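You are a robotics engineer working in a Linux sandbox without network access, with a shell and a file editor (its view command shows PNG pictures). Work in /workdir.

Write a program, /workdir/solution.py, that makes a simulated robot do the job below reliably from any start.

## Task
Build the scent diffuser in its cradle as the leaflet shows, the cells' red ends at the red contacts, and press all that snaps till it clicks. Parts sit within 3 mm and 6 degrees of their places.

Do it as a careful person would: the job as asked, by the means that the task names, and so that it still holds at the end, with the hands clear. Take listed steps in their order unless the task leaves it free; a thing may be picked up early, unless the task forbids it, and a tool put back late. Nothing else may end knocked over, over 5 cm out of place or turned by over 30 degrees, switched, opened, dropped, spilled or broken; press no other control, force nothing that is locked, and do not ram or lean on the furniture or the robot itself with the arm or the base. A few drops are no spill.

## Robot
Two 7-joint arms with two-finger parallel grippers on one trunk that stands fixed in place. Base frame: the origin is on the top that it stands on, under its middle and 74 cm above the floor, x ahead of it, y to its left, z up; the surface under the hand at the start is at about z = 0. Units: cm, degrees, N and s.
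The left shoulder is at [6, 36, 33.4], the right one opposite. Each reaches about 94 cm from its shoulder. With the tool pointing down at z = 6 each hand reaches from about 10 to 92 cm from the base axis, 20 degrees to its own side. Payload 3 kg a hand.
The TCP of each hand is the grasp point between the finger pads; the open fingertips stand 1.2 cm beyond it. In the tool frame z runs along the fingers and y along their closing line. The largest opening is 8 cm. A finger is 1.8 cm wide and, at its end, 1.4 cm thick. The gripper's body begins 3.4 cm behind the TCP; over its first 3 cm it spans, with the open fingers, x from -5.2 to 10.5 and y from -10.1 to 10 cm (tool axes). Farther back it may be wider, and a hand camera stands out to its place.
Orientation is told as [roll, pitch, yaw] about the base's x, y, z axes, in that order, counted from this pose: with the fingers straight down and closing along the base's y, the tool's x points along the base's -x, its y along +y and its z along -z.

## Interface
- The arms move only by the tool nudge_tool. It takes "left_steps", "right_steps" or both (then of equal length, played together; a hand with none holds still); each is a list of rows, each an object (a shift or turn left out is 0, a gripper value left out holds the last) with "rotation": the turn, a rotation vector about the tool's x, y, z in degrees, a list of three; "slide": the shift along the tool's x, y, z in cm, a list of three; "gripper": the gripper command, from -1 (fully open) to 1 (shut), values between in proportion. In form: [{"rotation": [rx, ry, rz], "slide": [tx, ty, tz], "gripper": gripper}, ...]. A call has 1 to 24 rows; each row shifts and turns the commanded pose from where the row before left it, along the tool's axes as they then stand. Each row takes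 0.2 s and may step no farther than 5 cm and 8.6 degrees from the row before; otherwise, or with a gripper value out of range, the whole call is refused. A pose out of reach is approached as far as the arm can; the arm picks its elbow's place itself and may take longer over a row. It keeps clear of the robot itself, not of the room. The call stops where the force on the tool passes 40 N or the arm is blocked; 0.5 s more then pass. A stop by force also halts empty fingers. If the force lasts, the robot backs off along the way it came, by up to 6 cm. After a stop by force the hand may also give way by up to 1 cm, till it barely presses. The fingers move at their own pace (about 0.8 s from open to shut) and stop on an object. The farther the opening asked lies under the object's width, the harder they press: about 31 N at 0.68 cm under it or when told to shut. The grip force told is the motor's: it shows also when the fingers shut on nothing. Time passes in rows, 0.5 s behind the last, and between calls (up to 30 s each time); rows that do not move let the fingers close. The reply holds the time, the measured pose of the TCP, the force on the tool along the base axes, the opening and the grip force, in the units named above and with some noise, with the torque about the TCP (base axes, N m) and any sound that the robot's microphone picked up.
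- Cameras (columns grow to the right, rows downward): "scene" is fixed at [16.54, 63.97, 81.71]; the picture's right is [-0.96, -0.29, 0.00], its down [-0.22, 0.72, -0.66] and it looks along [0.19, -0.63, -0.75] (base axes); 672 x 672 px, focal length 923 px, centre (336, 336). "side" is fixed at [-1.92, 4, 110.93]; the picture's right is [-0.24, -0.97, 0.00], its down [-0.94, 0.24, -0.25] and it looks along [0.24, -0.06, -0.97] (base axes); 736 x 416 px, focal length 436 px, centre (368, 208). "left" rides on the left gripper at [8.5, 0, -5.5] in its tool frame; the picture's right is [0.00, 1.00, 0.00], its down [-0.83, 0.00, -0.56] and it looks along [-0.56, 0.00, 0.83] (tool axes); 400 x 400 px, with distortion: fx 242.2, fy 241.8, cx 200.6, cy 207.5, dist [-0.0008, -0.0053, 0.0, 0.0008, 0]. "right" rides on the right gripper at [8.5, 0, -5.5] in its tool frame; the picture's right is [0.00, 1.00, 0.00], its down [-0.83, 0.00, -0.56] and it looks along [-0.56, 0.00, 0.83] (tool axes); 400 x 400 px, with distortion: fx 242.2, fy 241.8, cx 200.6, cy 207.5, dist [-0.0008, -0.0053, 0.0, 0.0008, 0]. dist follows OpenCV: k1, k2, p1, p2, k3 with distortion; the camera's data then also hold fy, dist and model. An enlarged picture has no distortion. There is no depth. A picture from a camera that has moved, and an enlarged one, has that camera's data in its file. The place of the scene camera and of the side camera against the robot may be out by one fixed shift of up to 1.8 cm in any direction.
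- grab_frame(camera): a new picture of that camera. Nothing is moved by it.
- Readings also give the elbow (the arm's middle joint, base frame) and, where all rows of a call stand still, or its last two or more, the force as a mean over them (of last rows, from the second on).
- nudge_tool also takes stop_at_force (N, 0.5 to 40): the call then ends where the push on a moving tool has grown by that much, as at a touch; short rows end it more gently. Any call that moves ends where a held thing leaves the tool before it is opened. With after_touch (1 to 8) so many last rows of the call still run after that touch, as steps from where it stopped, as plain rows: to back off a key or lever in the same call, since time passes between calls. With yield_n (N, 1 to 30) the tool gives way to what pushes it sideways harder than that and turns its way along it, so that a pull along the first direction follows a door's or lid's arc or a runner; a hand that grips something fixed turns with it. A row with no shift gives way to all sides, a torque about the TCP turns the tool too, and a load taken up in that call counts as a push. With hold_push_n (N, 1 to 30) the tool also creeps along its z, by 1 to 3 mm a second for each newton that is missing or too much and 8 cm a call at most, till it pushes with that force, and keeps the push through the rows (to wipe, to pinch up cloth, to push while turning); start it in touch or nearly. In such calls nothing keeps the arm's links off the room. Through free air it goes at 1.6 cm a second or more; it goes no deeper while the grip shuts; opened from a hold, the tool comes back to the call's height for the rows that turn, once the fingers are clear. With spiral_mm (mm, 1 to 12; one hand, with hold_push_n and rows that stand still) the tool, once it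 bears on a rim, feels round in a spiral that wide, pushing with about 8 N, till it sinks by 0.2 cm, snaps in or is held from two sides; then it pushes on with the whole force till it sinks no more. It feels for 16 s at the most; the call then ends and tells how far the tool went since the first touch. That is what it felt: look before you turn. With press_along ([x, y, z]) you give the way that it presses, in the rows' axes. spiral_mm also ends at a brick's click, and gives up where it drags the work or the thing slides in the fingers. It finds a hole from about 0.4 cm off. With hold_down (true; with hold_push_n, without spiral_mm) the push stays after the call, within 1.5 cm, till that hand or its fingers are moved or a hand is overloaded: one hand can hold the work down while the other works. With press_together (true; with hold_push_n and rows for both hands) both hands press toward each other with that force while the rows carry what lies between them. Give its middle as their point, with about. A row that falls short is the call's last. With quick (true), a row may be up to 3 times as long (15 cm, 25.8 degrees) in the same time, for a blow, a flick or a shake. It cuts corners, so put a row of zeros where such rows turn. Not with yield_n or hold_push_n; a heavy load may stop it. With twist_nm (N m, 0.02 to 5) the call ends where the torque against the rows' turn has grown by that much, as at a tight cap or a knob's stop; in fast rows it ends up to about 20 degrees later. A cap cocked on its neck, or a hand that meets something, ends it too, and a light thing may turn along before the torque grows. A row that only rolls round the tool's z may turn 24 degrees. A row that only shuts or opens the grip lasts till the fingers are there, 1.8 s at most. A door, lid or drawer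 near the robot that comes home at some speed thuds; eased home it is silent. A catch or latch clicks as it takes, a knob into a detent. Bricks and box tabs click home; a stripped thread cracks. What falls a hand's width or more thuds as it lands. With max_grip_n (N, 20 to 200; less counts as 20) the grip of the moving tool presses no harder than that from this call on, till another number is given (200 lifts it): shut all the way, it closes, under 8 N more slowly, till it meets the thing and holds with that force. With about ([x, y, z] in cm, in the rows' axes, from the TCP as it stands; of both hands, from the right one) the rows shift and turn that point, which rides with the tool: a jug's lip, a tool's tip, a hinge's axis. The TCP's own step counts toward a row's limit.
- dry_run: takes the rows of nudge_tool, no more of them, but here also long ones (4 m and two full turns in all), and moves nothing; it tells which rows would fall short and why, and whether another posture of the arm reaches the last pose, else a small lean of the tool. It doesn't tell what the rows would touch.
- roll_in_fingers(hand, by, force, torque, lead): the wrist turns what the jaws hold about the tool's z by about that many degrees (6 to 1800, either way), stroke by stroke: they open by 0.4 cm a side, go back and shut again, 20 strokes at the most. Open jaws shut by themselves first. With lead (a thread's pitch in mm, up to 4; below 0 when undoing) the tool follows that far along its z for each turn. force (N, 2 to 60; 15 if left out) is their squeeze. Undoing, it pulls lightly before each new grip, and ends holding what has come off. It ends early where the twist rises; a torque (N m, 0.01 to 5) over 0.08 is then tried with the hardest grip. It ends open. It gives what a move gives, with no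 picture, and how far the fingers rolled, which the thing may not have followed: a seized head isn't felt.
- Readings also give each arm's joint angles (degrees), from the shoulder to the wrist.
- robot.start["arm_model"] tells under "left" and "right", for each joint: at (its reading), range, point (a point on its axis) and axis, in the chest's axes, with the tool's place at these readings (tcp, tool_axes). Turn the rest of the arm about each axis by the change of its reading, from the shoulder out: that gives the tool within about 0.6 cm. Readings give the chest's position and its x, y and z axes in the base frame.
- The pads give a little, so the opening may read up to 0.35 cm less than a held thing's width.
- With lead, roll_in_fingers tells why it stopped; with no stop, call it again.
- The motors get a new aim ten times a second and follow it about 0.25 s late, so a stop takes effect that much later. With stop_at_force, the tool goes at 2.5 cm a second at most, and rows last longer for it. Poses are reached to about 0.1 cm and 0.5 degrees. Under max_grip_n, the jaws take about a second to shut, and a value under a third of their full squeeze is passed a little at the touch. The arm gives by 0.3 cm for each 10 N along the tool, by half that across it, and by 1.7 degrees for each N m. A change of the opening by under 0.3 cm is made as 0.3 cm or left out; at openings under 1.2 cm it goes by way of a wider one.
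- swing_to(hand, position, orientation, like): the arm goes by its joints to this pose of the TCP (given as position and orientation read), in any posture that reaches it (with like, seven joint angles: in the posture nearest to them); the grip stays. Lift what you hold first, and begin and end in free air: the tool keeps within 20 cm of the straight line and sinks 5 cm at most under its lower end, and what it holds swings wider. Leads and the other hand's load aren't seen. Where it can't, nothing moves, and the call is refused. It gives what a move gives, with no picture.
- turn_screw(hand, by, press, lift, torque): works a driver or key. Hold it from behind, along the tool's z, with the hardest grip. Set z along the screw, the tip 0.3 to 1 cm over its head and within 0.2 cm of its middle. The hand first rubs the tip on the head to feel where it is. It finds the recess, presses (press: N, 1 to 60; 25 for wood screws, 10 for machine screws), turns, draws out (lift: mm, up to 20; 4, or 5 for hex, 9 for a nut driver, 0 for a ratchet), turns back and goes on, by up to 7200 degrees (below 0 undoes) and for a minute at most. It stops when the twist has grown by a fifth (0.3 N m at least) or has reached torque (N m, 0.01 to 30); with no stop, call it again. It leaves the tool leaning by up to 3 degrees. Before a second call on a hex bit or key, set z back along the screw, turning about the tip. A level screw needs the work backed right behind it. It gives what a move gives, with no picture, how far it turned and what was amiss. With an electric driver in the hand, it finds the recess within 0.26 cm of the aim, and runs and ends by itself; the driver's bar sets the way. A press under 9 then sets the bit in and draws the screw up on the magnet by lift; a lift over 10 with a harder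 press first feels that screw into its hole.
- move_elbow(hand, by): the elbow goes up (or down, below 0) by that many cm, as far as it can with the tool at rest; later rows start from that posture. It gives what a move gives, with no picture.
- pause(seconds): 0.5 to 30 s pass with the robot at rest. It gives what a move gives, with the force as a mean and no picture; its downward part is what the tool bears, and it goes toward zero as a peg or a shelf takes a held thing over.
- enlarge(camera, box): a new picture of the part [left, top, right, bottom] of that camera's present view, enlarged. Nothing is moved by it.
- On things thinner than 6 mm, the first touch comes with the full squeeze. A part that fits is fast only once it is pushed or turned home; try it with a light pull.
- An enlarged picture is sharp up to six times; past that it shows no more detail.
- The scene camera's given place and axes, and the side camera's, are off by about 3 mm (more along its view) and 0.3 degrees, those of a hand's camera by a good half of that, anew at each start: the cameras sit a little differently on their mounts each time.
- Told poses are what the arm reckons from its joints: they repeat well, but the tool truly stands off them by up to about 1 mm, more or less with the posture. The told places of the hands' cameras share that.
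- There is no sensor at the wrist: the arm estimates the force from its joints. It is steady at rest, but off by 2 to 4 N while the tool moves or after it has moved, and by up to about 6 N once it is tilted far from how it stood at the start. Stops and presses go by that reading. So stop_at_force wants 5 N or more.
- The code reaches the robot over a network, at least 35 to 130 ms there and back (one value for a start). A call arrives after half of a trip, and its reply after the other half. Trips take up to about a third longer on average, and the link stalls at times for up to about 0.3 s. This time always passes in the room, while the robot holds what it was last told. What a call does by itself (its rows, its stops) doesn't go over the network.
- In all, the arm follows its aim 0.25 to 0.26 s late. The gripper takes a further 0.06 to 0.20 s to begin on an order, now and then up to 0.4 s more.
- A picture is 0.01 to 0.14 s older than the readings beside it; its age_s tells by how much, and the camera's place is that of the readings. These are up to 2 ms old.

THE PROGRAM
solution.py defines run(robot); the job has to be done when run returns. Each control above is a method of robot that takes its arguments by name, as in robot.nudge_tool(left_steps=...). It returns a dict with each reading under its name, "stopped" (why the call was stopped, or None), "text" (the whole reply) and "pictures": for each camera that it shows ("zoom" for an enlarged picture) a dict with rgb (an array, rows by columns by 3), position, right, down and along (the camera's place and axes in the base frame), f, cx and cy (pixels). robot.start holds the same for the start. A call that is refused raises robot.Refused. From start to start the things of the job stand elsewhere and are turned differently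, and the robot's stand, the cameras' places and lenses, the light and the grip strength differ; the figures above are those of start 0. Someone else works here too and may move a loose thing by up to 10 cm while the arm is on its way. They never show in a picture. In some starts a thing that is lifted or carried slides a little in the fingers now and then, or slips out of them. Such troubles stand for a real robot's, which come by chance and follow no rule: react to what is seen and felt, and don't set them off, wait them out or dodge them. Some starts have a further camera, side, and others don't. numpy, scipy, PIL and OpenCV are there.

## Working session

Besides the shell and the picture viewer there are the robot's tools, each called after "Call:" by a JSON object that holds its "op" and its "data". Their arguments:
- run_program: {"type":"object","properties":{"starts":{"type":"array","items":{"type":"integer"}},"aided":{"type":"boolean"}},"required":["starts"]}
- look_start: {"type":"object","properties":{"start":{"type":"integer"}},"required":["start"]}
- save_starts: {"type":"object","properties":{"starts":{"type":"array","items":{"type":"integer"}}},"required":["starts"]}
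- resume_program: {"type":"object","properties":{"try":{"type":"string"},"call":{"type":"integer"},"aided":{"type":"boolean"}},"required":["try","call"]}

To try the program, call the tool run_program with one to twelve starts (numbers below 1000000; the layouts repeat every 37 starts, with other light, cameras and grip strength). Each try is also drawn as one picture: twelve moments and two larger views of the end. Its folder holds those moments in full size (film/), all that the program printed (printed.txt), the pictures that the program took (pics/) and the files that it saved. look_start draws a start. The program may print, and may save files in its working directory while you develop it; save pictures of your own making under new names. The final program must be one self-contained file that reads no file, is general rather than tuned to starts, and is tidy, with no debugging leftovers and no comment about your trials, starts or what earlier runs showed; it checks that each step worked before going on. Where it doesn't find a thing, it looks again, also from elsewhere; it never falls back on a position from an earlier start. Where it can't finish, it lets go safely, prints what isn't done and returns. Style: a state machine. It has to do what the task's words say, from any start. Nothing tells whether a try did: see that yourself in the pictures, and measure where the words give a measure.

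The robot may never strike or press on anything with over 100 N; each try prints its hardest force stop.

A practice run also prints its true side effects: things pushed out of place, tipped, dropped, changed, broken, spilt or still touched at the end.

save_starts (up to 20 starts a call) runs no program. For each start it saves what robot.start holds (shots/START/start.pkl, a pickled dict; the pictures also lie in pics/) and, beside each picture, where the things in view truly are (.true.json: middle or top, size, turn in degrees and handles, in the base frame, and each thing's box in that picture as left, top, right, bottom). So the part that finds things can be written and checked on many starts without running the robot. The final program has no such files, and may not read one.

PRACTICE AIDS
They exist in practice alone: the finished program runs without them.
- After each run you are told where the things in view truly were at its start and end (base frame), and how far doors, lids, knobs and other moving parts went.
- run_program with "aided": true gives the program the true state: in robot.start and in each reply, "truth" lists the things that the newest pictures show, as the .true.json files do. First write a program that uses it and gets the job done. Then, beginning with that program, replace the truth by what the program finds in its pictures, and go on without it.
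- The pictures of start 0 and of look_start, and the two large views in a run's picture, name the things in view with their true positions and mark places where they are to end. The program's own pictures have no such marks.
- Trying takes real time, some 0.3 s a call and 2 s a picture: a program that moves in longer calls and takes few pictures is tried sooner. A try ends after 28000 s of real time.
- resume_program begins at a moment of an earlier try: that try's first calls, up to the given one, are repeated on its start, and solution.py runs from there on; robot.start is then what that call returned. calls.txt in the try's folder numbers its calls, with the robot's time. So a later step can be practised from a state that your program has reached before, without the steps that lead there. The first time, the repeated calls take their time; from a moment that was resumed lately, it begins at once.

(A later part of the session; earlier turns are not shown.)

Call:
{"op": "run_program", "data": {"starts": [8000,8003,8006,8009,8012,8015,8018,8021,8024,8027,8030,8033]}}

```text
start 8000: the program ran to its end; ended at 1349 s after 1447 calls; force stops 0; side effects: none; picture: runs/092_start8000/film.png
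truly, at the start (base frame, cm): diffuser chassis middle [11.6, 19.5, 1.6], turned -4.0 degrees; small fan middle [56.3, 42.7, 0.5], turned 67.0 degrees; circuit board middle [18.5, 45.0, 1.4], turned -131.0 degrees; filter pad middle [17.5, 3.1, 0.5], turned -121.0 degrees; scented tube bundle middle [39.7, -20.4, 3.4], turned 89.0 degrees; fan retainer middle [29.7, 36.8, 0.5], turned 110.0 degrees; fan retainer middle [38.1, 55.7, 0.5], turned -4.0 degrees; battery cell middle [35.0, 26.2, 0.7], turned -66.0 degrees; battery cell middle [29.4, 33.0, 0.7], turned -173.0 degrees; diffuser cover middle [20.3, -10.6, 1.7], turned 154.0 degrees; battery hatch middle [42.9, 36.6, 0.8], turned 136.0 degrees; speed knob middle [41.6, 26.0, 0.8], turned 135.0 degrees; green key cap middle [24.3, 6.4, 0.6], turned 129.0 degrees; red key cap middle [41.1, 4.8, 0.6], turned 85.0 degrees; turret cup middle [42.5, 12.5, 1.7], turned 141.0 degrees; clear sleeve middle [49.1, -6.3, 2.8], turned -39.0 degrees
truly, at the end (base frame, cm): diffuser chassis middle [29.5, 14.1, 2.2], turned -90.0 degrees; small fan middle [29.5, 8.6, 2.6], turned 0.0 degrees; circuit board middle [29.6, 14.1, 4.0], turned -90.0 degrees; filter pad middle [29.5, 8.5, 4.9], turned -133.0 degrees; scented tube bundle middle [29.5, 8.7, 8.9], turned -162.0 degrees; fan retainer middle [27.9, 10.2, 3.6], turned 141.0 degrees; fan retainer middle [31.1, 7.0, 3.6], turned 116.0 degrees; battery cell middle [30.6, 19.7, 2.9], turned -90.0 degrees; battery cell middle [28.4, 19.7, 2.9], turned -90.0 degrees; diffuser cover middle [29.5, 14.1, 3.2], turned -90.0 degrees; battery hatch middle [29.5, 19.7, 4.8], turned -90.0 degrees; speed knob middle [30.4, 14.1, 5.3], turned 105.0 degrees; green key cap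 middle [28.3, 15.2, 5.1], turned -126.0 degrees; red key cap middle [28.3, 13.0, 5.1], turned 40.0 degrees; turret cup middle [29.5, 8.6, 6.1], turned 54.0 degrees; clear sleeve middle [29.5, 8.6, 9.7], turned 79.0 degrees
battery hatch, carry: the part is gone from the fingers
The diffuser is built.

start 8003: the program ran to its end; ended at 1256 s after 1298 calls; force stops 0; side effects: none; picture: runs/092_start8003/film.png
truly, at the start (base frame, cm): diffuser chassis middle [25.3, 27.8, 1.6], turned -162.0 degrees; small fan middle [17.8, -4.3, 0.5], turned -31.0 degrees; circuit board middle [46.7, 25.8, 1.4], turned -91.0 degrees; filter pad middle [38.6, 5.4, 0.5], turned 161.0 degrees; scented tube bundle middle [41.0, -29.0, 3.4], turned 106.0 degrees; fan retainer middle [35.2, 10.5, 0.5], turned 45.0 degrees; fan retainer middle [37.3, 20.8, 0.5], turned -125.0 degrees; battery cell middle [40.4, -6.1, 0.7], turned -35.0 degrees; battery cell middle [45.9, -0.6, 0.7], turned -32.0 degrees; diffuser cover middle [12.8, -21.2, 1.7], turned -25.0 degrees; battery hatch middle [51.9, 18.5, 0.8], turned -56.0 degrees; speed knob middle [37.2, 14.8, 0.8], turned 128.0 degrees; green key cap middle [39.6, -1.2, 0.6], turned 166.0 degrees; red key cap middle [23.6, -4.7, 0.6], turned -47.0 degrees; turret cup middle [29.5, -31.7, 1.7], turned 165.0 degrees; clear sleeve middle [47.5, -18.2, 2.8], turned -2.0 degrees
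truly, at the end (base frame, cm): diffuser chassis middle [29.5, -6.0, 2.2], turned -90.0 degrees; circuit board middle [29.5, -6.0, 4.0], turned -90.0 degrees; filter pad middle [29.4, -11.5, 4.9], turned -124.0 degrees; scented tube bundle middle [29.5, -11.6, 8.9], turned 126.0 degrees; fan retainer middle [27.9, -9.9, 3.6], turned 143.0 degrees; battery cell middle [28.4, -0.4, 2.9], turned -90.0 degrees; battery cell middle [30.6, -0.4, 2.9], turned -90.0 degrees; diffuser cover middle [29.5, -6.0, 3.2], turned -90.0 degrees; battery hatch middle [29.5, -0.4, 4.8], turned -90.0 degrees; speed knob middle [30.3, -6.0, 5.3], turned 114.0 degrees; green key cap middle [28.2, -4.9, 5.1], turned -119.0 degrees; red key cap middle [28.2, -7.1, 5.1], turned -152.0 degrees; turret cup middle [29.5, -11.5, 6.1], turned 54.0 degrees; clear sleeve middle [29.5, -11.5, 9.7], turned -99.0 degrees; vent cap middle [29.5, -11.5, 13.5], turned 54.0 degrees
fan, approach: the fan is not where it was
The diffuser is built.

start 8006: the program ran to its end; ended at 1676 s after 1781 calls; force stops 0; side effects: none; picture: runs/092_start8006/film.png
truly, at the start (base frame, cm): diffuser chassis middle [18.6, 20.3, 1.6], turned -75.0 degrees; small fan middle [43.6, -20.4, 0.5], turned 101.0 degrees; circuit board middle [50.4, -1.0, 1.4], turned 29.0 degrees; filter pad middle [58.0, -38.4, 0.5], turned -151.0 degrees; scented tube bundle middle [40.0, -38.6, 3.4], turned 90.0 degrees; fan retainer middle [44.8, 1.2, 0.5], turned 61.0 degrees; fan retainer middle [35.9, 29.3, 0.5], turned -88.0 degrees; battery cell middle [39.8, 1.7, 0.7], turned -74.0 degrees; battery cell middle [49.1, 15.8, 0.7], turned -177.0 degrees; diffuser cover middle [32.5, -28.5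, 1.7], turned -95.0 degrees; battery hatch middle [36.8, 15.7, 0.8], turned 6.0 degrees; speed knob middle [30.3, 17.5, 0.8], turned 104.0 degrees; green key cap middle [38.9, -32.6, 0.6], turned -141.0 degrees; red key cap middle [22.7, -0.6, 0.6], turned -171.0 degrees; turret cup middle [19.7, -30.7, 1.7], turned -172.0 degrees; clear sleeve middle [51.5, -29.3, 2.8], turned 166.0 degrees
truly, at the end (base frame, cm): diffuser chassis middle [29.5, -5.9, 2.2], turned -90.0 degrees; small fan middle [29.5, -11.4, 2.6], turned 90.0 degrees; circuit board middle [29.5, -5.9, 4.0], turned -90.0 degrees; filter pad middle [29.5, -11.5, 4.9], turned -87.0 degrees; scented tube bundle middle [29.5, -11.3, 8.9], turned -91.0 degrees; fan retainer middle [27.9, -9.8, 3.6], turned -175.0 degrees; battery cell middle [30.6, -0.3, 2.9], turned -90.0 degrees; battery cell middle [28.4, -0.3, 2.9], turned -91.0 degrees; diffuser cover middle [29.5, -5.9, 3.2], turned -90.0 degrees; battery hatch middle [29.6, -0.3, 4.8], turned -90.0 degrees; speed knob middle [30.3, -5.9, 5.3], turned -105.0 degrees; green key cap middle [28.2, -4.8, 5.1], turned 21.0 degrees; red key cap middle [28.2, -7.0, 5.1], turned 99.0 degrees; turret cup middle [29.5, -11.4, 6.1], turned -91.0 degrees; clear sleeve middle [29.5, -11.4, 9.7], turned 99.0 degrees; vent cap middle [29.5, -11.4, 13.5], turned -18.0 degrees
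clear sleeve, set_down: the part is gone from the fingers
clear sleeve, set_down: the part is gone from the fingers
clear sleeve, set_down: the part is gone from the fingers
The diffuser is built.

start 8009: the program ran to its end; ended at 1310 s after 1424 calls; force stops 0; side effects: none; picture: runs/092_start8009/film.png
truly, at the start (base frame, cm): diffuser chassis middle [14.8, 20.0, 1.6], turned 175.0 degrees; small fan middle [32.6, 12.8, 0.5], turned 3.0 degrees; circuit board middle [41.2, 9.0, 1.4], turned 179.0 degrees; filter pad middle [44.4, -30.7, 0.5], turned 175.0 degrees; scented tube bundle middle [50.8, -38.8, 3.4], turned 91.0 degrees; fan retainer middle [56.4, 27.5, 0.5], turned 49.0 degrees; fan retainer middle [38.6, 2.2, 0.5], turned -28.0 degrees; battery cell middle [44.8, 16.6, 0.7], turned -6.0 degrees; battery cell middle [54.8, 12.7, 0.7], turned -86.0 degrees; diffuser cover middle [21.4, -26.8, 1.7], turned -50.0 degrees; battery hatch middle [46.3, 26.0, 0.8], turned 125.0 degrees; speed knob middle [38.2, -6.4, 0.8], turned -84.0 degrees; green key cap middle [25.7, 10.4, 0.6], turned -169.0 degrees; red key cap middle [42.0, -6.1, 0.6], turned 55.0 degrees; turret cup middle [36.3, -29.2, 1.7], turned -46.0 degrees; clear sleeve middle [40.9, -16.2, 2.8], turned -27.0 degrees
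truly, at the end (base frame, cm): diffuser chassis middle [29.5, -5.9, 2.2], turned -90.0 degrees; small fan middle [29.5, -11.4, 2.6], turned 0.0 degrees; circuit board middle [29.5, -6.0, 4.0], turned -90.0 degrees; filter pad middle [29.6, -11.4, 4.9], turned 5.0 degrees; scented tube bundle middle [29.7, -11.4, 8.9], turned -162.0 degrees; fan retainer middle [27.9, -9.8, 3.6], turned -103.0 degrees; battery cell middle [30.6, -0.3, 3.0], turned -90.0 degrees; battery cell middle [28.4, -0.3, 3.0], turned -90.0 degrees; diffuser cover middle [29.5, -5.9, 3.2], turned -90.0 degrees; battery hatch middle [29.5, -0.3, 4.8], turned 90.0 degrees; speed knob middle [30.3, -6.0, 5.3], turned -53.0 degrees; green key cap middle [28.2, -4.9, 5.1], turned -169.0 degrees; red key cap middle [28.2, -7.1, 5.1], turned 86.0 degrees; turret cup middle [29.6, -11.4, 6.1], turned 54.0 degrees; clear sleeve middle [29.6, -11.4, 9.7], turned -35.0 degrees; vent cap middle [29.6, -11.4, 13.5], turned -162.0 degrees
fan retainer, grasp: the fingers didn't get the part
cell, carry: the part is gone from the fingers
The diffuser is built.

start 8012: the program ran to its end; ended at 1765 s after 1794 calls; force stops 0; side effects: none; picture: runs/092_start8012/film.png
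truly, at the start (base frame, cm): diffuser chassis middle [25.8, -19.2, 1.6], turned 172.0 degrees; small fan middle [19.4, -35.8, 0.5], turned 75.0 degrees; circuit board middle [29.9, -5.6, 1.4], turned 74.0 degrees; filter pad middle [28.8, -72.5, 0.5], turned 53.0 degrees; scented tube bundle middle [39.9, -68.6, 3.4], turned 111.0 degrees; fan retainer middle [44.6, -11.7, 0.5], turned -161.0 degrees; fan retainer middle [17.1, -11.1, 0.5], turned -17.0 degrees; battery cell middle [43.8, -21.4, 0.9], turned 20.0 degrees; battery cell middle [49.0, -22.1, 1.0], turned -100.0 degrees; diffuser cover middle [18.2, -60.7, 1.7], turned 93.0 degrees; battery hatch middle [53.0, -7.6, 0.8], turned 44.0 degrees; speed knob middle [48.4, -14.0, 0.8], turned 55.0 degrees; green key cap middle [46.5, -8.4, 0.6], turned -39.0 degrees; red key cap middle [39.4, -26.2, 0.6], turned -76.0 degrees; turret cup middle [37.9, -57.6, 1.7], turned 128.0 degrees; clear sleeve middle [50.2, -76.2, 2.8], turned -169.0 degrees
truly, at the end (base frame, cm): diffuser chassis middle [29.6, -36.0, 2.2], turned -90.0 degrees; small fan middle [29.6, -41.5, 2.6], turned 90.0 degrees; circuit board middle [29.6, -36.1, 4.0], turned -89.0 degrees; filter pad middle [29.6, -41.5, 4.9], turned -175.0 degrees; scented tube bundle middle [29.6, -41.6, 8.9], turned 126.0 degrees; fan retainer middle [31.2, -43.1, 3.6], turned 79.0 degrees; battery cell middle [30.7, -30.4, 2.9], turned -90.0 degrees; battery cell middle [28.5, -30.4, 2.9], turned -91.0 degrees; diffuser cover middle [29.6, -36.0, 3.2], turned -90.0 degrees; battery hatch middle [29.6, -30.4, 4.8], turned 90.0 degrees; speed knob middle [30.4, -36.1, 5.3], turned 129.0 degrees; green key cap middle [28.3, -35.0, 5.1], turned -160.0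 degrees; red key cap middle [28.3, -37.2, 5.1], turned -105.0 degrees; turret cup middle [29.5, -41.5, 6.1], turned 54.0 degrees; clear sleeve middle [29.5, -41.5, 9.7], turned 176.0 degrees; vent cap middle [29.5, -41.5, 13.5], turned -18.0 degrees
cell, carry: the part is gone from the fingers
green key cap, carry: the part is gone from the fingers
filter pad, set_down: the part is gone from the fingers
The diffuser is built.

start 8015: the program ran to its end; ended at 1557 s after 1713 calls; force stops 0; side effects: none; picture: runs/092_start8015/film.png
truly, at the start (base frame, cm): diffuser chassis middle [23.7, 28.0, 1.6], turned 86.0 degrees; small fan middle [38.7, 12.3, 0.5], turned 143.0 degrees; circuit board middle [41.1, 24.7, 1.4], turned -119.0 degrees; filter pad middle [50.0, -16.3, 0.5], turned 148.0 degrees; scented tube bundle middle [36.8, -25.7, 3.4], turned 100.0 degrees; fan retainer middle [37.6, 7.1, 0.5], turned -92.0 degrees; fan retainer middle [15.7, 12.2, 0.5], turned 14.0 degrees; battery cell middle [33.7, 27.5, 0.7], turned -42.0 degrees; battery cell middle [49.0, 19.3, 1.0], turned -170.0 degrees; diffuser cover middle [18.9, -15.0, 1.7], turned -24.0 degrees; battery hatch middle [52.2, 34.3, 0.8], turned 27.0 degrees; speed knob middle [54.5, 10.6, 0.8], turned -165.0 degrees; green key cap middle [20.4, 4.0, 0.6], turned 33.0 degrees; red key cap middle [55.5, 6.7, 0.6], turned -78.0 degrees; turret cup middle [34.3, -16.6, 1.7], turned 110.0 degrees; clear sleeve middle [29.2, -43.8, 2.8], turned 169.0 degrees
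truly, at the end (base frame, cm): diffuser chassis middle [29.5, 4.1, 2.2], turned -90.0 degrees; small fan middle [29.5, -1.5, 2.6], turned -180.0 degrees; circuit board middle [29.5, 4.1, 4.0], turned -90.0 degrees; filter pad middle [29.5, -1.5, 4.9], turned 125.0 degrees; scented tube bundle middle [29.5, -1.5, 8.9], turned 54.0 degrees; fan retainer middle [31.1, -3.0, 3.6], turned -92.0 degrees; battery cell middle [30.6, 9.7, 2.9], turned -90.0 degrees; battery cell middle [28.4, 9.7, 2.9], turned -89.0 degrees; diffuser cover middle [29.5, 4.1, 3.2], turned -90.0 degrees; battery hatch middle [29.5, 9.7, 4.8], turned 90.0 degrees; speed knob middle [30.3, 4.1, 5.3], turned 15.0 degrees; green key cap middle [28.2, 5.2, 5.1], turned -42.0 degrees; red key cap middle [28.2, 3.0, 5.1], turned 148.0 degrees; turret cup middle [29.6, -1.4, 6.1], turned 55.0 degrees; clear sleeve middle [29.6, -1.4, 9.7], turned -82.0 degrees; vent cap middle [29.6, -1.4, 13.5], turned 126.0 degrees
vent cap, put_back: the part is gone from the fingers
vent cap, put_back: the part is gone from the fingers
vent cap, carry: the part is gone from the fingers
The diffuser is built.

start 8018: the program ran to its end; ended at 1760 s after 1668 calls; force stops 0; side effects: none; picture: runs/092_start8018/film.png
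truly, at the start (base frame, cm): diffuser chassis middle [17.7, -18.0, 1.6], turned -33.0 degrees; small fan middle [49.8, -48.3, 0.5], turned -134.0 degrees; circuit board middle [46.0, -7.4, 1.4], turned -144.0 degrees; filter pad middle [31.4, -54.1, 0.5], turned 22.0 degrees; scented tube bundle middle [50.2, -63.6, 3.4], turned 84.0 degrees; fan retainer middle [36.4, -16.7, 0.5], turned -152.0 degrees; fan retainer middle [42.8, -35.3, 0.5], turned -72.0 degrees; battery cell middle [33.9, -10.7, 0.7], turned 111.0 degrees; battery cell middle [55.8, -7.6, 0.7], turned 88.0 degrees; diffuser cover middle [16.8, -57.5, 1.7], turned -57.0 degrees; battery hatch middle [25.9, -4.8, 0.8], turned 126.0 degrees; speed knob middle [20.1, -28.8, 0.8], turned -53.0 degrees; green key cap middle [47.1, -68.5, 0.6], turned 132.0 degrees; red key cap middle [51.5, -54.5, 0.6], turned -130.0 degrees; turret cup middle [42.6, -75.9, 1.7], turned -20.0 degrees; clear sleeve middle [40.4, -29.6, 2.8], turned -83.0 degrees
truly, at the end (base frame, cm): diffuser chassis middle [29.6, -36.0, 2.2], turned -90.0 degrees; small fan middle [29.6, -41.4, 2.6], turned 90.0 degrees; circuit board middle [29.6, -36.0, 4.0], turned -89.0 degrees; filter pad middle [29.6, -41.6, 4.9], turned -41.0 degrees; scented tube bundle middle [29.6, -41.5, 8.9], turned 54.0 degrees; fan retainer middle [31.2, -43.1, 3.6], turned 117.0 degrees; fan retainer middle [28.0, -39.9, 3.6], turned -41.0 degrees; battery cell middle [30.7, -30.4, 2.9], turned -90.0 degrees; battery cell middle [28.5, -30.4, 2.9], turned -90.0 degrees; diffuser cover middle [29.6, -36.0, 3.2], turned -90.0 degrees; battery hatch middle [29.5, -30.4, 4.8], turned 90.0 degrees; speed knob middle [30.4, -36.0, 5.3], turned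 7.0 degrees; green key cap middle [28.2, -35.0, 5.1], turned -1.0 degrees; red key cap middle [28.3, -37.2, 5.1], turned 51.0 degrees; turret cup middle [29.6, -41.5, 6.1], turned -90.0 degrees; clear sleeve middle [29.6, -41.5, 9.7], turned 125.0 degrees
green key cap, approach: no way to the place
The diffuser is built.

start 8021: the program ran to its end; ended at 1617 s after 1607 calls; force stops 0; side effects: none; picture: runs/092_start8021/film.png
truly, at the start (base frame, cm): diffuser chassis middle [30.7, 37.8, 1.6], turned -99.0 degrees; small fan middle [43.4, 2.1, 0.5], turned -9.0 degrees; circuit board middle [15.1, 24.6, 1.4], turned -72.0 degrees; filter pad middle [15.9, 14.7, 0.5], turned 4.0 degrees; scented tube bundle middle [40.6, -20.9, 3.4], turned 114.0 degrees; fan retainer middle [21.0, 12.8, 0.5], turned 168.0 degrees; fan retainer middle [23.7, 43.4, 0.5], turned 17.0 degrees; battery cell middle [38.6, 9.0, 0.7], turned 122.0 degrees; battery cell middle [41.8, 17.4, 0.7], turned 86.0 degrees; diffuser cover middle [22.4, -13.0, 1.7], turned 3.0 degrees; battery hatch middle [40.3, 57.7, 0.8], turned -66.0 degrees; speed knob middle [44.7, 34.0, 0.8], turned -161.0 degrees; green key cap middle [45.4, 11.0, 0.6], turned 46.0 degrees; red key cap middle [38.7, 23.0, 0.6], turned 130.0 degrees; turret cup middle [17.4, -3.0, 1.7], turned -68.0 degrees; clear sleeve middle [55.4, -19.4, 2.8], turned -137.0 degrees
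truly, at the end (base frame, cm): diffuser chassis middle [29.5, 14.0, 2.2], turned -90.0 degrees; small fan middle [29.5, 8.5, 2.6], turned 0.0 degrees; circuit board middle [29.5, 14.0, 4.0], turned -90.0 degrees; filter pad middle [29.5, 8.5, 4.9], turned 158.0 degrees; scented tube bundle middle [29.6, 8.7, 8.9], turned -90.0 degrees; fan retainer middle [31.1, 6.9, 3.6], turned 124.0 degrees; battery cell middle [30.6, 19.6, 2.9], turned -90.0 degrees; battery cell middle [28.4, 19.6, 2.9], turned -90.0 degrees; diffuser cover middle [29.5, 14.0, 3.2], turned -90.0 degrees; battery hatch middle [29.5, 19.6, 4.8], turned 90.0 degrees; speed knob middle [30.3, 14.0, 5.3], turned -86.0 degrees; green key cap middle [28.2, 15.1, 5.1], turned 47.0 degrees; red key cap middle [28.2, 12.9, 5.1], turned 25.0 degrees; turret cup middle [29.5, 8.5, 6.1], turned -162.0 degrees; clear sleeve middle [29.5, 8.5, 9.7], turned -78.0 degrees; vent cap middle [29.5, 8.5, 13.5], turned 126.0 degrees
clear sleeve, approach: no way to the place
The diffuser is built.

start 8024: the program ran to its end; ended at 1919 s after 1913 calls; force stops 0; side effects: none; picture: runs/092_start8024/film.png
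truly, at the start (base frame, cm): diffuser chassis middle [28.4, 30.7, 1.6], turned -165.0 degrees; small fan middle [63.6, 36.1, 0.5], turned -93.0 degrees; circuit board middle [40.4, 46.5, 1.4], turned -41.0 degrees; filter pad middle [13.6, 8.1, 0.5], turned 104.0 degrees; scented tube bundle middle [41.4, -19.3, 3.4], turned 67.0 degrees; fan retainer middle [24.7, 40.0, 0.5], turned -17.0 degrees; fan retainer middle [57.0, 39.4, 0.5], turned -18.0 degrees; battery cell middle [40.5, 30.1, 0.7], turned -102.0 degrees; battery cell middle [50.0, 33.7, 0.7], turned -1.0 degrees; diffuser cover middle [14.9, -16.9, 1.7], turned 179.0 degrees; battery hatch middle [50.9, 38.8, 0.8], turned -93.0 degrees; speed knob middle [39.6, 14.0, 0.8], turned -133.0 degrees; green key cap middle [25.4, 1.5, 0.6], turned -73.0 degrees; red key cap middle [50.6, -10.3, 0.6], turned 54.0 degrees; turret cup middle [47.1, 20.3, 1.7], turned -39.0 degrees; clear sleeve middle [53.2, -25.0, 2.8], turned 149.0 degrees
truly, at the end (base frame, cm): diffuser chassis middle [29.5, 14.0, 2.2], turned -90.0 degrees; small fan middle [29.5, 8.5, 2.6], turned -90.0 degrees; circuit board middle [29.5, 14.0, 4.0], turned -91.0 degrees; filter pad middle [29.5, 8.5, 4.9], turned 52.0 degrees; scented tube bundle middle [29.5, 8.4, 8.9], turned 126.0 degrees; fan retainer middle [27.9, 10.1, 3.6], turned -32.0 degrees; fan retainer middle [31.1, 6.9, 3.6], turned -157.0 degrees; battery cell middle [30.6, 19.6, 2.9], turned -90.0 degrees; battery cell middle [28.4, 19.6, 2.9], turned -90.0 degrees; diffuser cover middle [29.5, 14.0, 3.2], turned -90.0 degrees; battery hatch middle [29.5, 19.6, 4.8], turned -90.0 degrees; speed knob middle [30.3, 14.0, 5.3], turned -117.0 degrees; green key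 cap middle [28.2, 15.1, 5.1], turned -28.0 degrees; red key cap middle [28.2, 12.9, 5.1], turned 144.0 degrees; turret cup middle [29.5, 8.5, 6.1], turned -90.0 degrees; clear sleeve middle [29.5, 8.5, 9.7], turned -167.0 degrees
fan retainer, carry: the part is gone from the fingers
vent cap, put_back: the part is gone from the fingers
vent cap, put_back: the part is gone from the fingers
The diffuser is built.

start 8027: the program ran to its end; ended at 1315 s after 1344 calls; force stops 0; side effects: none; picture: runs/092_start8027/film.png
truly, at the start (base frame, cm): diffuser chassis middle [24.4, 31.3, 1.6], turned -72.0 degrees; small fan middle [44.2, 29.2, 0.5], turned 19.0 degrees; circuit board middle [51.4, 25.8, 1.4], turned 85.0 degrees; filter pad middle [22.5, 8.9, 0.5], turned 157.0 degrees; scented tube bundle middle [44.3, -30.1, 3.4], turned 84.0 degrees; fan retainer middle [45.8, -6.8, 0.5], turned -171.0 degrees; fan retainer middle [36.4, 31.8, 0.5], turned 43.0 degrees; battery cell middle [33.7, 25.7, 0.7], turned 38.0 degrees; battery cell middle [45.7, 9.8, 0.7], turned -84.0 degrees; diffuser cover middle [21.1, -20.2, 1.7], turned 112.0 degrees; battery hatch middle [53.5, 39.8, 0.8], turned -16.0 degrees; speed knob middle [43.7, 1.7, 0.8], turned 4.0 degrees; green key cap middle [37.8, -4.9, 0.6], turned 97.0 degrees; red key cap middle [39.5, 1.6, 0.6], turned 26.0 degrees; turret cup middle [35.6, -11.6, 1.7], turned 156.0 degrees; clear sleeve middle [21.5, -3.2, 2.8], turned -22.0 degrees
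truly, at the end (base frame, cm): diffuser chassis middle [29.5, 4.0, 2.2], turned -90.0 degrees; small fan middle [29.5, -1.6, 2.6], turned 180.0 degrees; circuit board middle [29.5, 4.0, 4.0], turned -90.0 degrees; filter pad middle [29.5, -1.5, 4.9], turned 149.0 degrees; scented tube bundle middle [29.5, -1.6, 8.9], turned 127.0 degrees; fan retainer middle [31.1, -3.1, 3.6], turned -142.0 degrees; fan retainer middle [27.9, 0.1, 3.6], turned -47.0 degrees; battery cell middle [28.4, 9.6, 2.9], turned -90.0 degrees; battery cell middle [30.6, 9.6, 2.9], turned -90.0 degrees; diffuser cover middle [29.5, 4.0, 3.2], turned -90.0 degrees; battery hatch middle [29.5, 9.6, 4.8], turned -90.0 degrees; speed knob middle [30.3, 3.9, 5.3], turned -131.0 degrees; green key cap middle [28.2, 5.1, 5.1], turned 67.0 degrees; red key cap middle [28.2, 2.9, 5.1], turned 86.0 degrees; turret cup middle [29.5, -1.5, 6.1], turned -162.0 degrees; clear sleeve middle [29.5, -1.6, 9.7], turned 92.0 degrees
chassis, approach: the chassis is not where it was
clear sleeve, approach: no way to the place
clear sleeve, approach: no way to the place
clear sleeve, approach: no way to the place
The diffuser is built.

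start 8030: the program ran to its end; ended at 1417 s after 1458 calls; force stops 0; side effects: none; picture: runs/092_start8030/film.png
truly, at the start (base frame, cm): diffuser chassis middle [18.2, -15.2, 1.6], turned 14.0 degrees; small fan middle [38.2, -41.3, 0.5], turned 14.0 degrees; circuit board middle [50.1, -23.3, 1.4], turned -69.0 degrees; filter pad middle [44.8, -69.8, 0.5], turned -24.0 degrees; scented tube bundle middle [29.8, -83.6, 3.4], turned 64.0 degrees; fan retainer middle [44.2, -46.9, 0.5], turned -12.0 degrees; fan retainer middle [32.3, -34.2, 0.5], turned 114.0 degrees; battery cell middle [33.6, -24.9, 0.7], turned -125.0 degrees; battery cell middle [45.6, -37.2, 0.7], turned -169.0 degrees; diffuser cover middle [12.0, -64.2, 1.7], turned -6.0 degrees; battery hatch middle [59.9, -14.6, 0.8], turned 32.0 degrees; speed knob middle [38.8, -52.4, 0.8], turned -37.0 degrees; green key cap middle [44.5, -13.4, 0.6], turned -141.0 degrees; red key cap middle [18.4, -47.8, 0.6], turned -83.0 degrees; turret cup middle [48.8, -52.7, 1.7], turned -91.0 degrees; clear sleeve middle [34.9, -68.1, 2.8], turned 90.0 degrees
truly, at the end (base frame, cm): diffuser chassis middle [29.6, -46.0, 2.2], turned -90.0 degrees; small fan middle [29.6, -51.5, 2.6], turned 0.0 degrees; circuit board middle [29.6, -46.0, 4.0], turned -90.0 degrees; filter pad middle [29.6, -51.5, 4.9], turned -65.0 degrees; scented tube bundle middle [29.6, -51.6, 8.9], turned 54.0 degrees; fan retainer middle [28.0, -49.9, 3.6], turned 46.0 degrees; battery cell middle [30.7, -40.4, 2.9], turned -90.0 degrees; battery cell middle [28.5, -40.4, 3.0], turned -90.0 degrees; diffuser cover middle [29.6, -46.0, 3.2], turned -90.0 degrees; battery hatch middle [29.5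, -40.4, 4.8], turned -90.0 degrees; speed knob middle [30.4, -46.0, 5.3], turned -36.0 degrees; red key cap middle [28.3, -47.1, 5.1], turned -101.0 degrees; turret cup middle [29.6, -51.5, 6.1], turned -162.0 degrees; clear sleeve middle [29.6, -51.5, 9.7], turned 166.0 degrees; vent cap middle [29.6, -51.5, 13.5], turned -162.0 degrees
The diffuser is built.

start 8033: the program ran to its end; ended at 2293 s after 1613 calls; force stops 0; side effects: none; picture: runs/092_start8033/film.png
truly, at the start (base frame, cm): diffuser chassis middle [15.9, 14.4, 1.6], turned -31.0 degrees; small fan middle [49.5, -10.2, 0.5], turned -20.0 degrees; circuit board middle [42.5, 19.3, 1.4], turned 74.0 degrees; filter pad middle [49.5, -22.9, 0.5], turned 169.0 degrees; scented tube bundle middle [41.8, -28.8, 3.4], turned 116.0 degrees; fan retainer middle [21.1, -15.3, 0.5], turned 93.0 degrees; fan retainer middle [37.5, -4.3, 0.5], turned 23.0 degrees; battery cell middle [45.1, 4.2, 0.7], turned -123.0 degrees; battery cell middle [56.8, 13.7, 0.7], turned -82.0 degrees; diffuser cover middle [12.4, -13.7, 1.7], turned -81.0 degrees; battery hatch middle [57.1, 25.9, 0.8], turned -176.0 degrees; speed knob middle [31.4, 24.9, 0.8], turned -155.0 degrees; green key cap middle [35.6, 8.2, 0.6], turned -7.0 degrees; red key cap middle [45.4, -41.0, 0.6], turned 167.0 degrees; turret cup middle [32.6, -27.6, 1.7], turned 82.0 degrees; clear sleeve middle [39.8, -12.8, 2.8], turned -92.0 degrees
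truly, at the end (base frame, cm): diffuser chassis middle [32.9, -6.0, 2.9], turned -90.0 degrees; small fan middle [49.5, -10.2, 0.5], turned -20.0 degrees; circuit board middle [42.5, 19.3, 1.4], turned 74.0 degrees; filter pad middle [49.5, -22.9, 0.5], turned 169.0 degrees; scented tube bundle middle [41.8, -28.8, 3.4], turned 116.0 degrees; fan retainer middle [21.1, -15.3, 0.5], turned 93.0 degrees; fan retainer middle [37.5, -4.3, 0.5], turned 23.0 degrees; battery cell middle [45.1, 4.2, 0.7], turned -123.0 degrees; battery cell middle [56.8, 13.7, 0.7], turned -82.0 degrees; diffuser cover middle [12.4, -13.7, 1.7], turned -81.0 degrees; battery hatch middle [57.1, 25.9, 0.8], turned -176.0 degrees; speed knob middle [31.4, 24.9, 0.8], turned -155.0 degrees; green key cap middle [35.6, 8.2, 0.6], turned -7.0 degrees; red key cap middle [45.4, -41.0, 0.6], turned 167.0 degrees; turret cup middle [32.6, -27.6, 1.7], turned 82.0 degrees; clear sleeve middle [39.8, -12.8, 2.8], turned -92.0 degrees
chassis, align: the hand was stopped over the work
chassis, plan: no way to take the part
chassis, plan: no way to take the part
chassis, plan: no way to take the part
chassis, plan: no way to take the part
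chassis, plan: no way to take the part
chassis, plan: no way to take the part
chassis, plan: no way to take the part
chassis, plan: no way to take the part
chassis, plan: no way to take the part
chassis, plan: no way to take the part
chassis, plan: no way to take the part
chassis, plan: this step has taken too many tries
Not done: chassis, fan, fan retainer, fan retainer, circuit board, cell, cell, cover, battery hatch, red key cap, green key cap, speed knob, filter pad, turret cup, tube bundle, clear sleeve, vent cap
```

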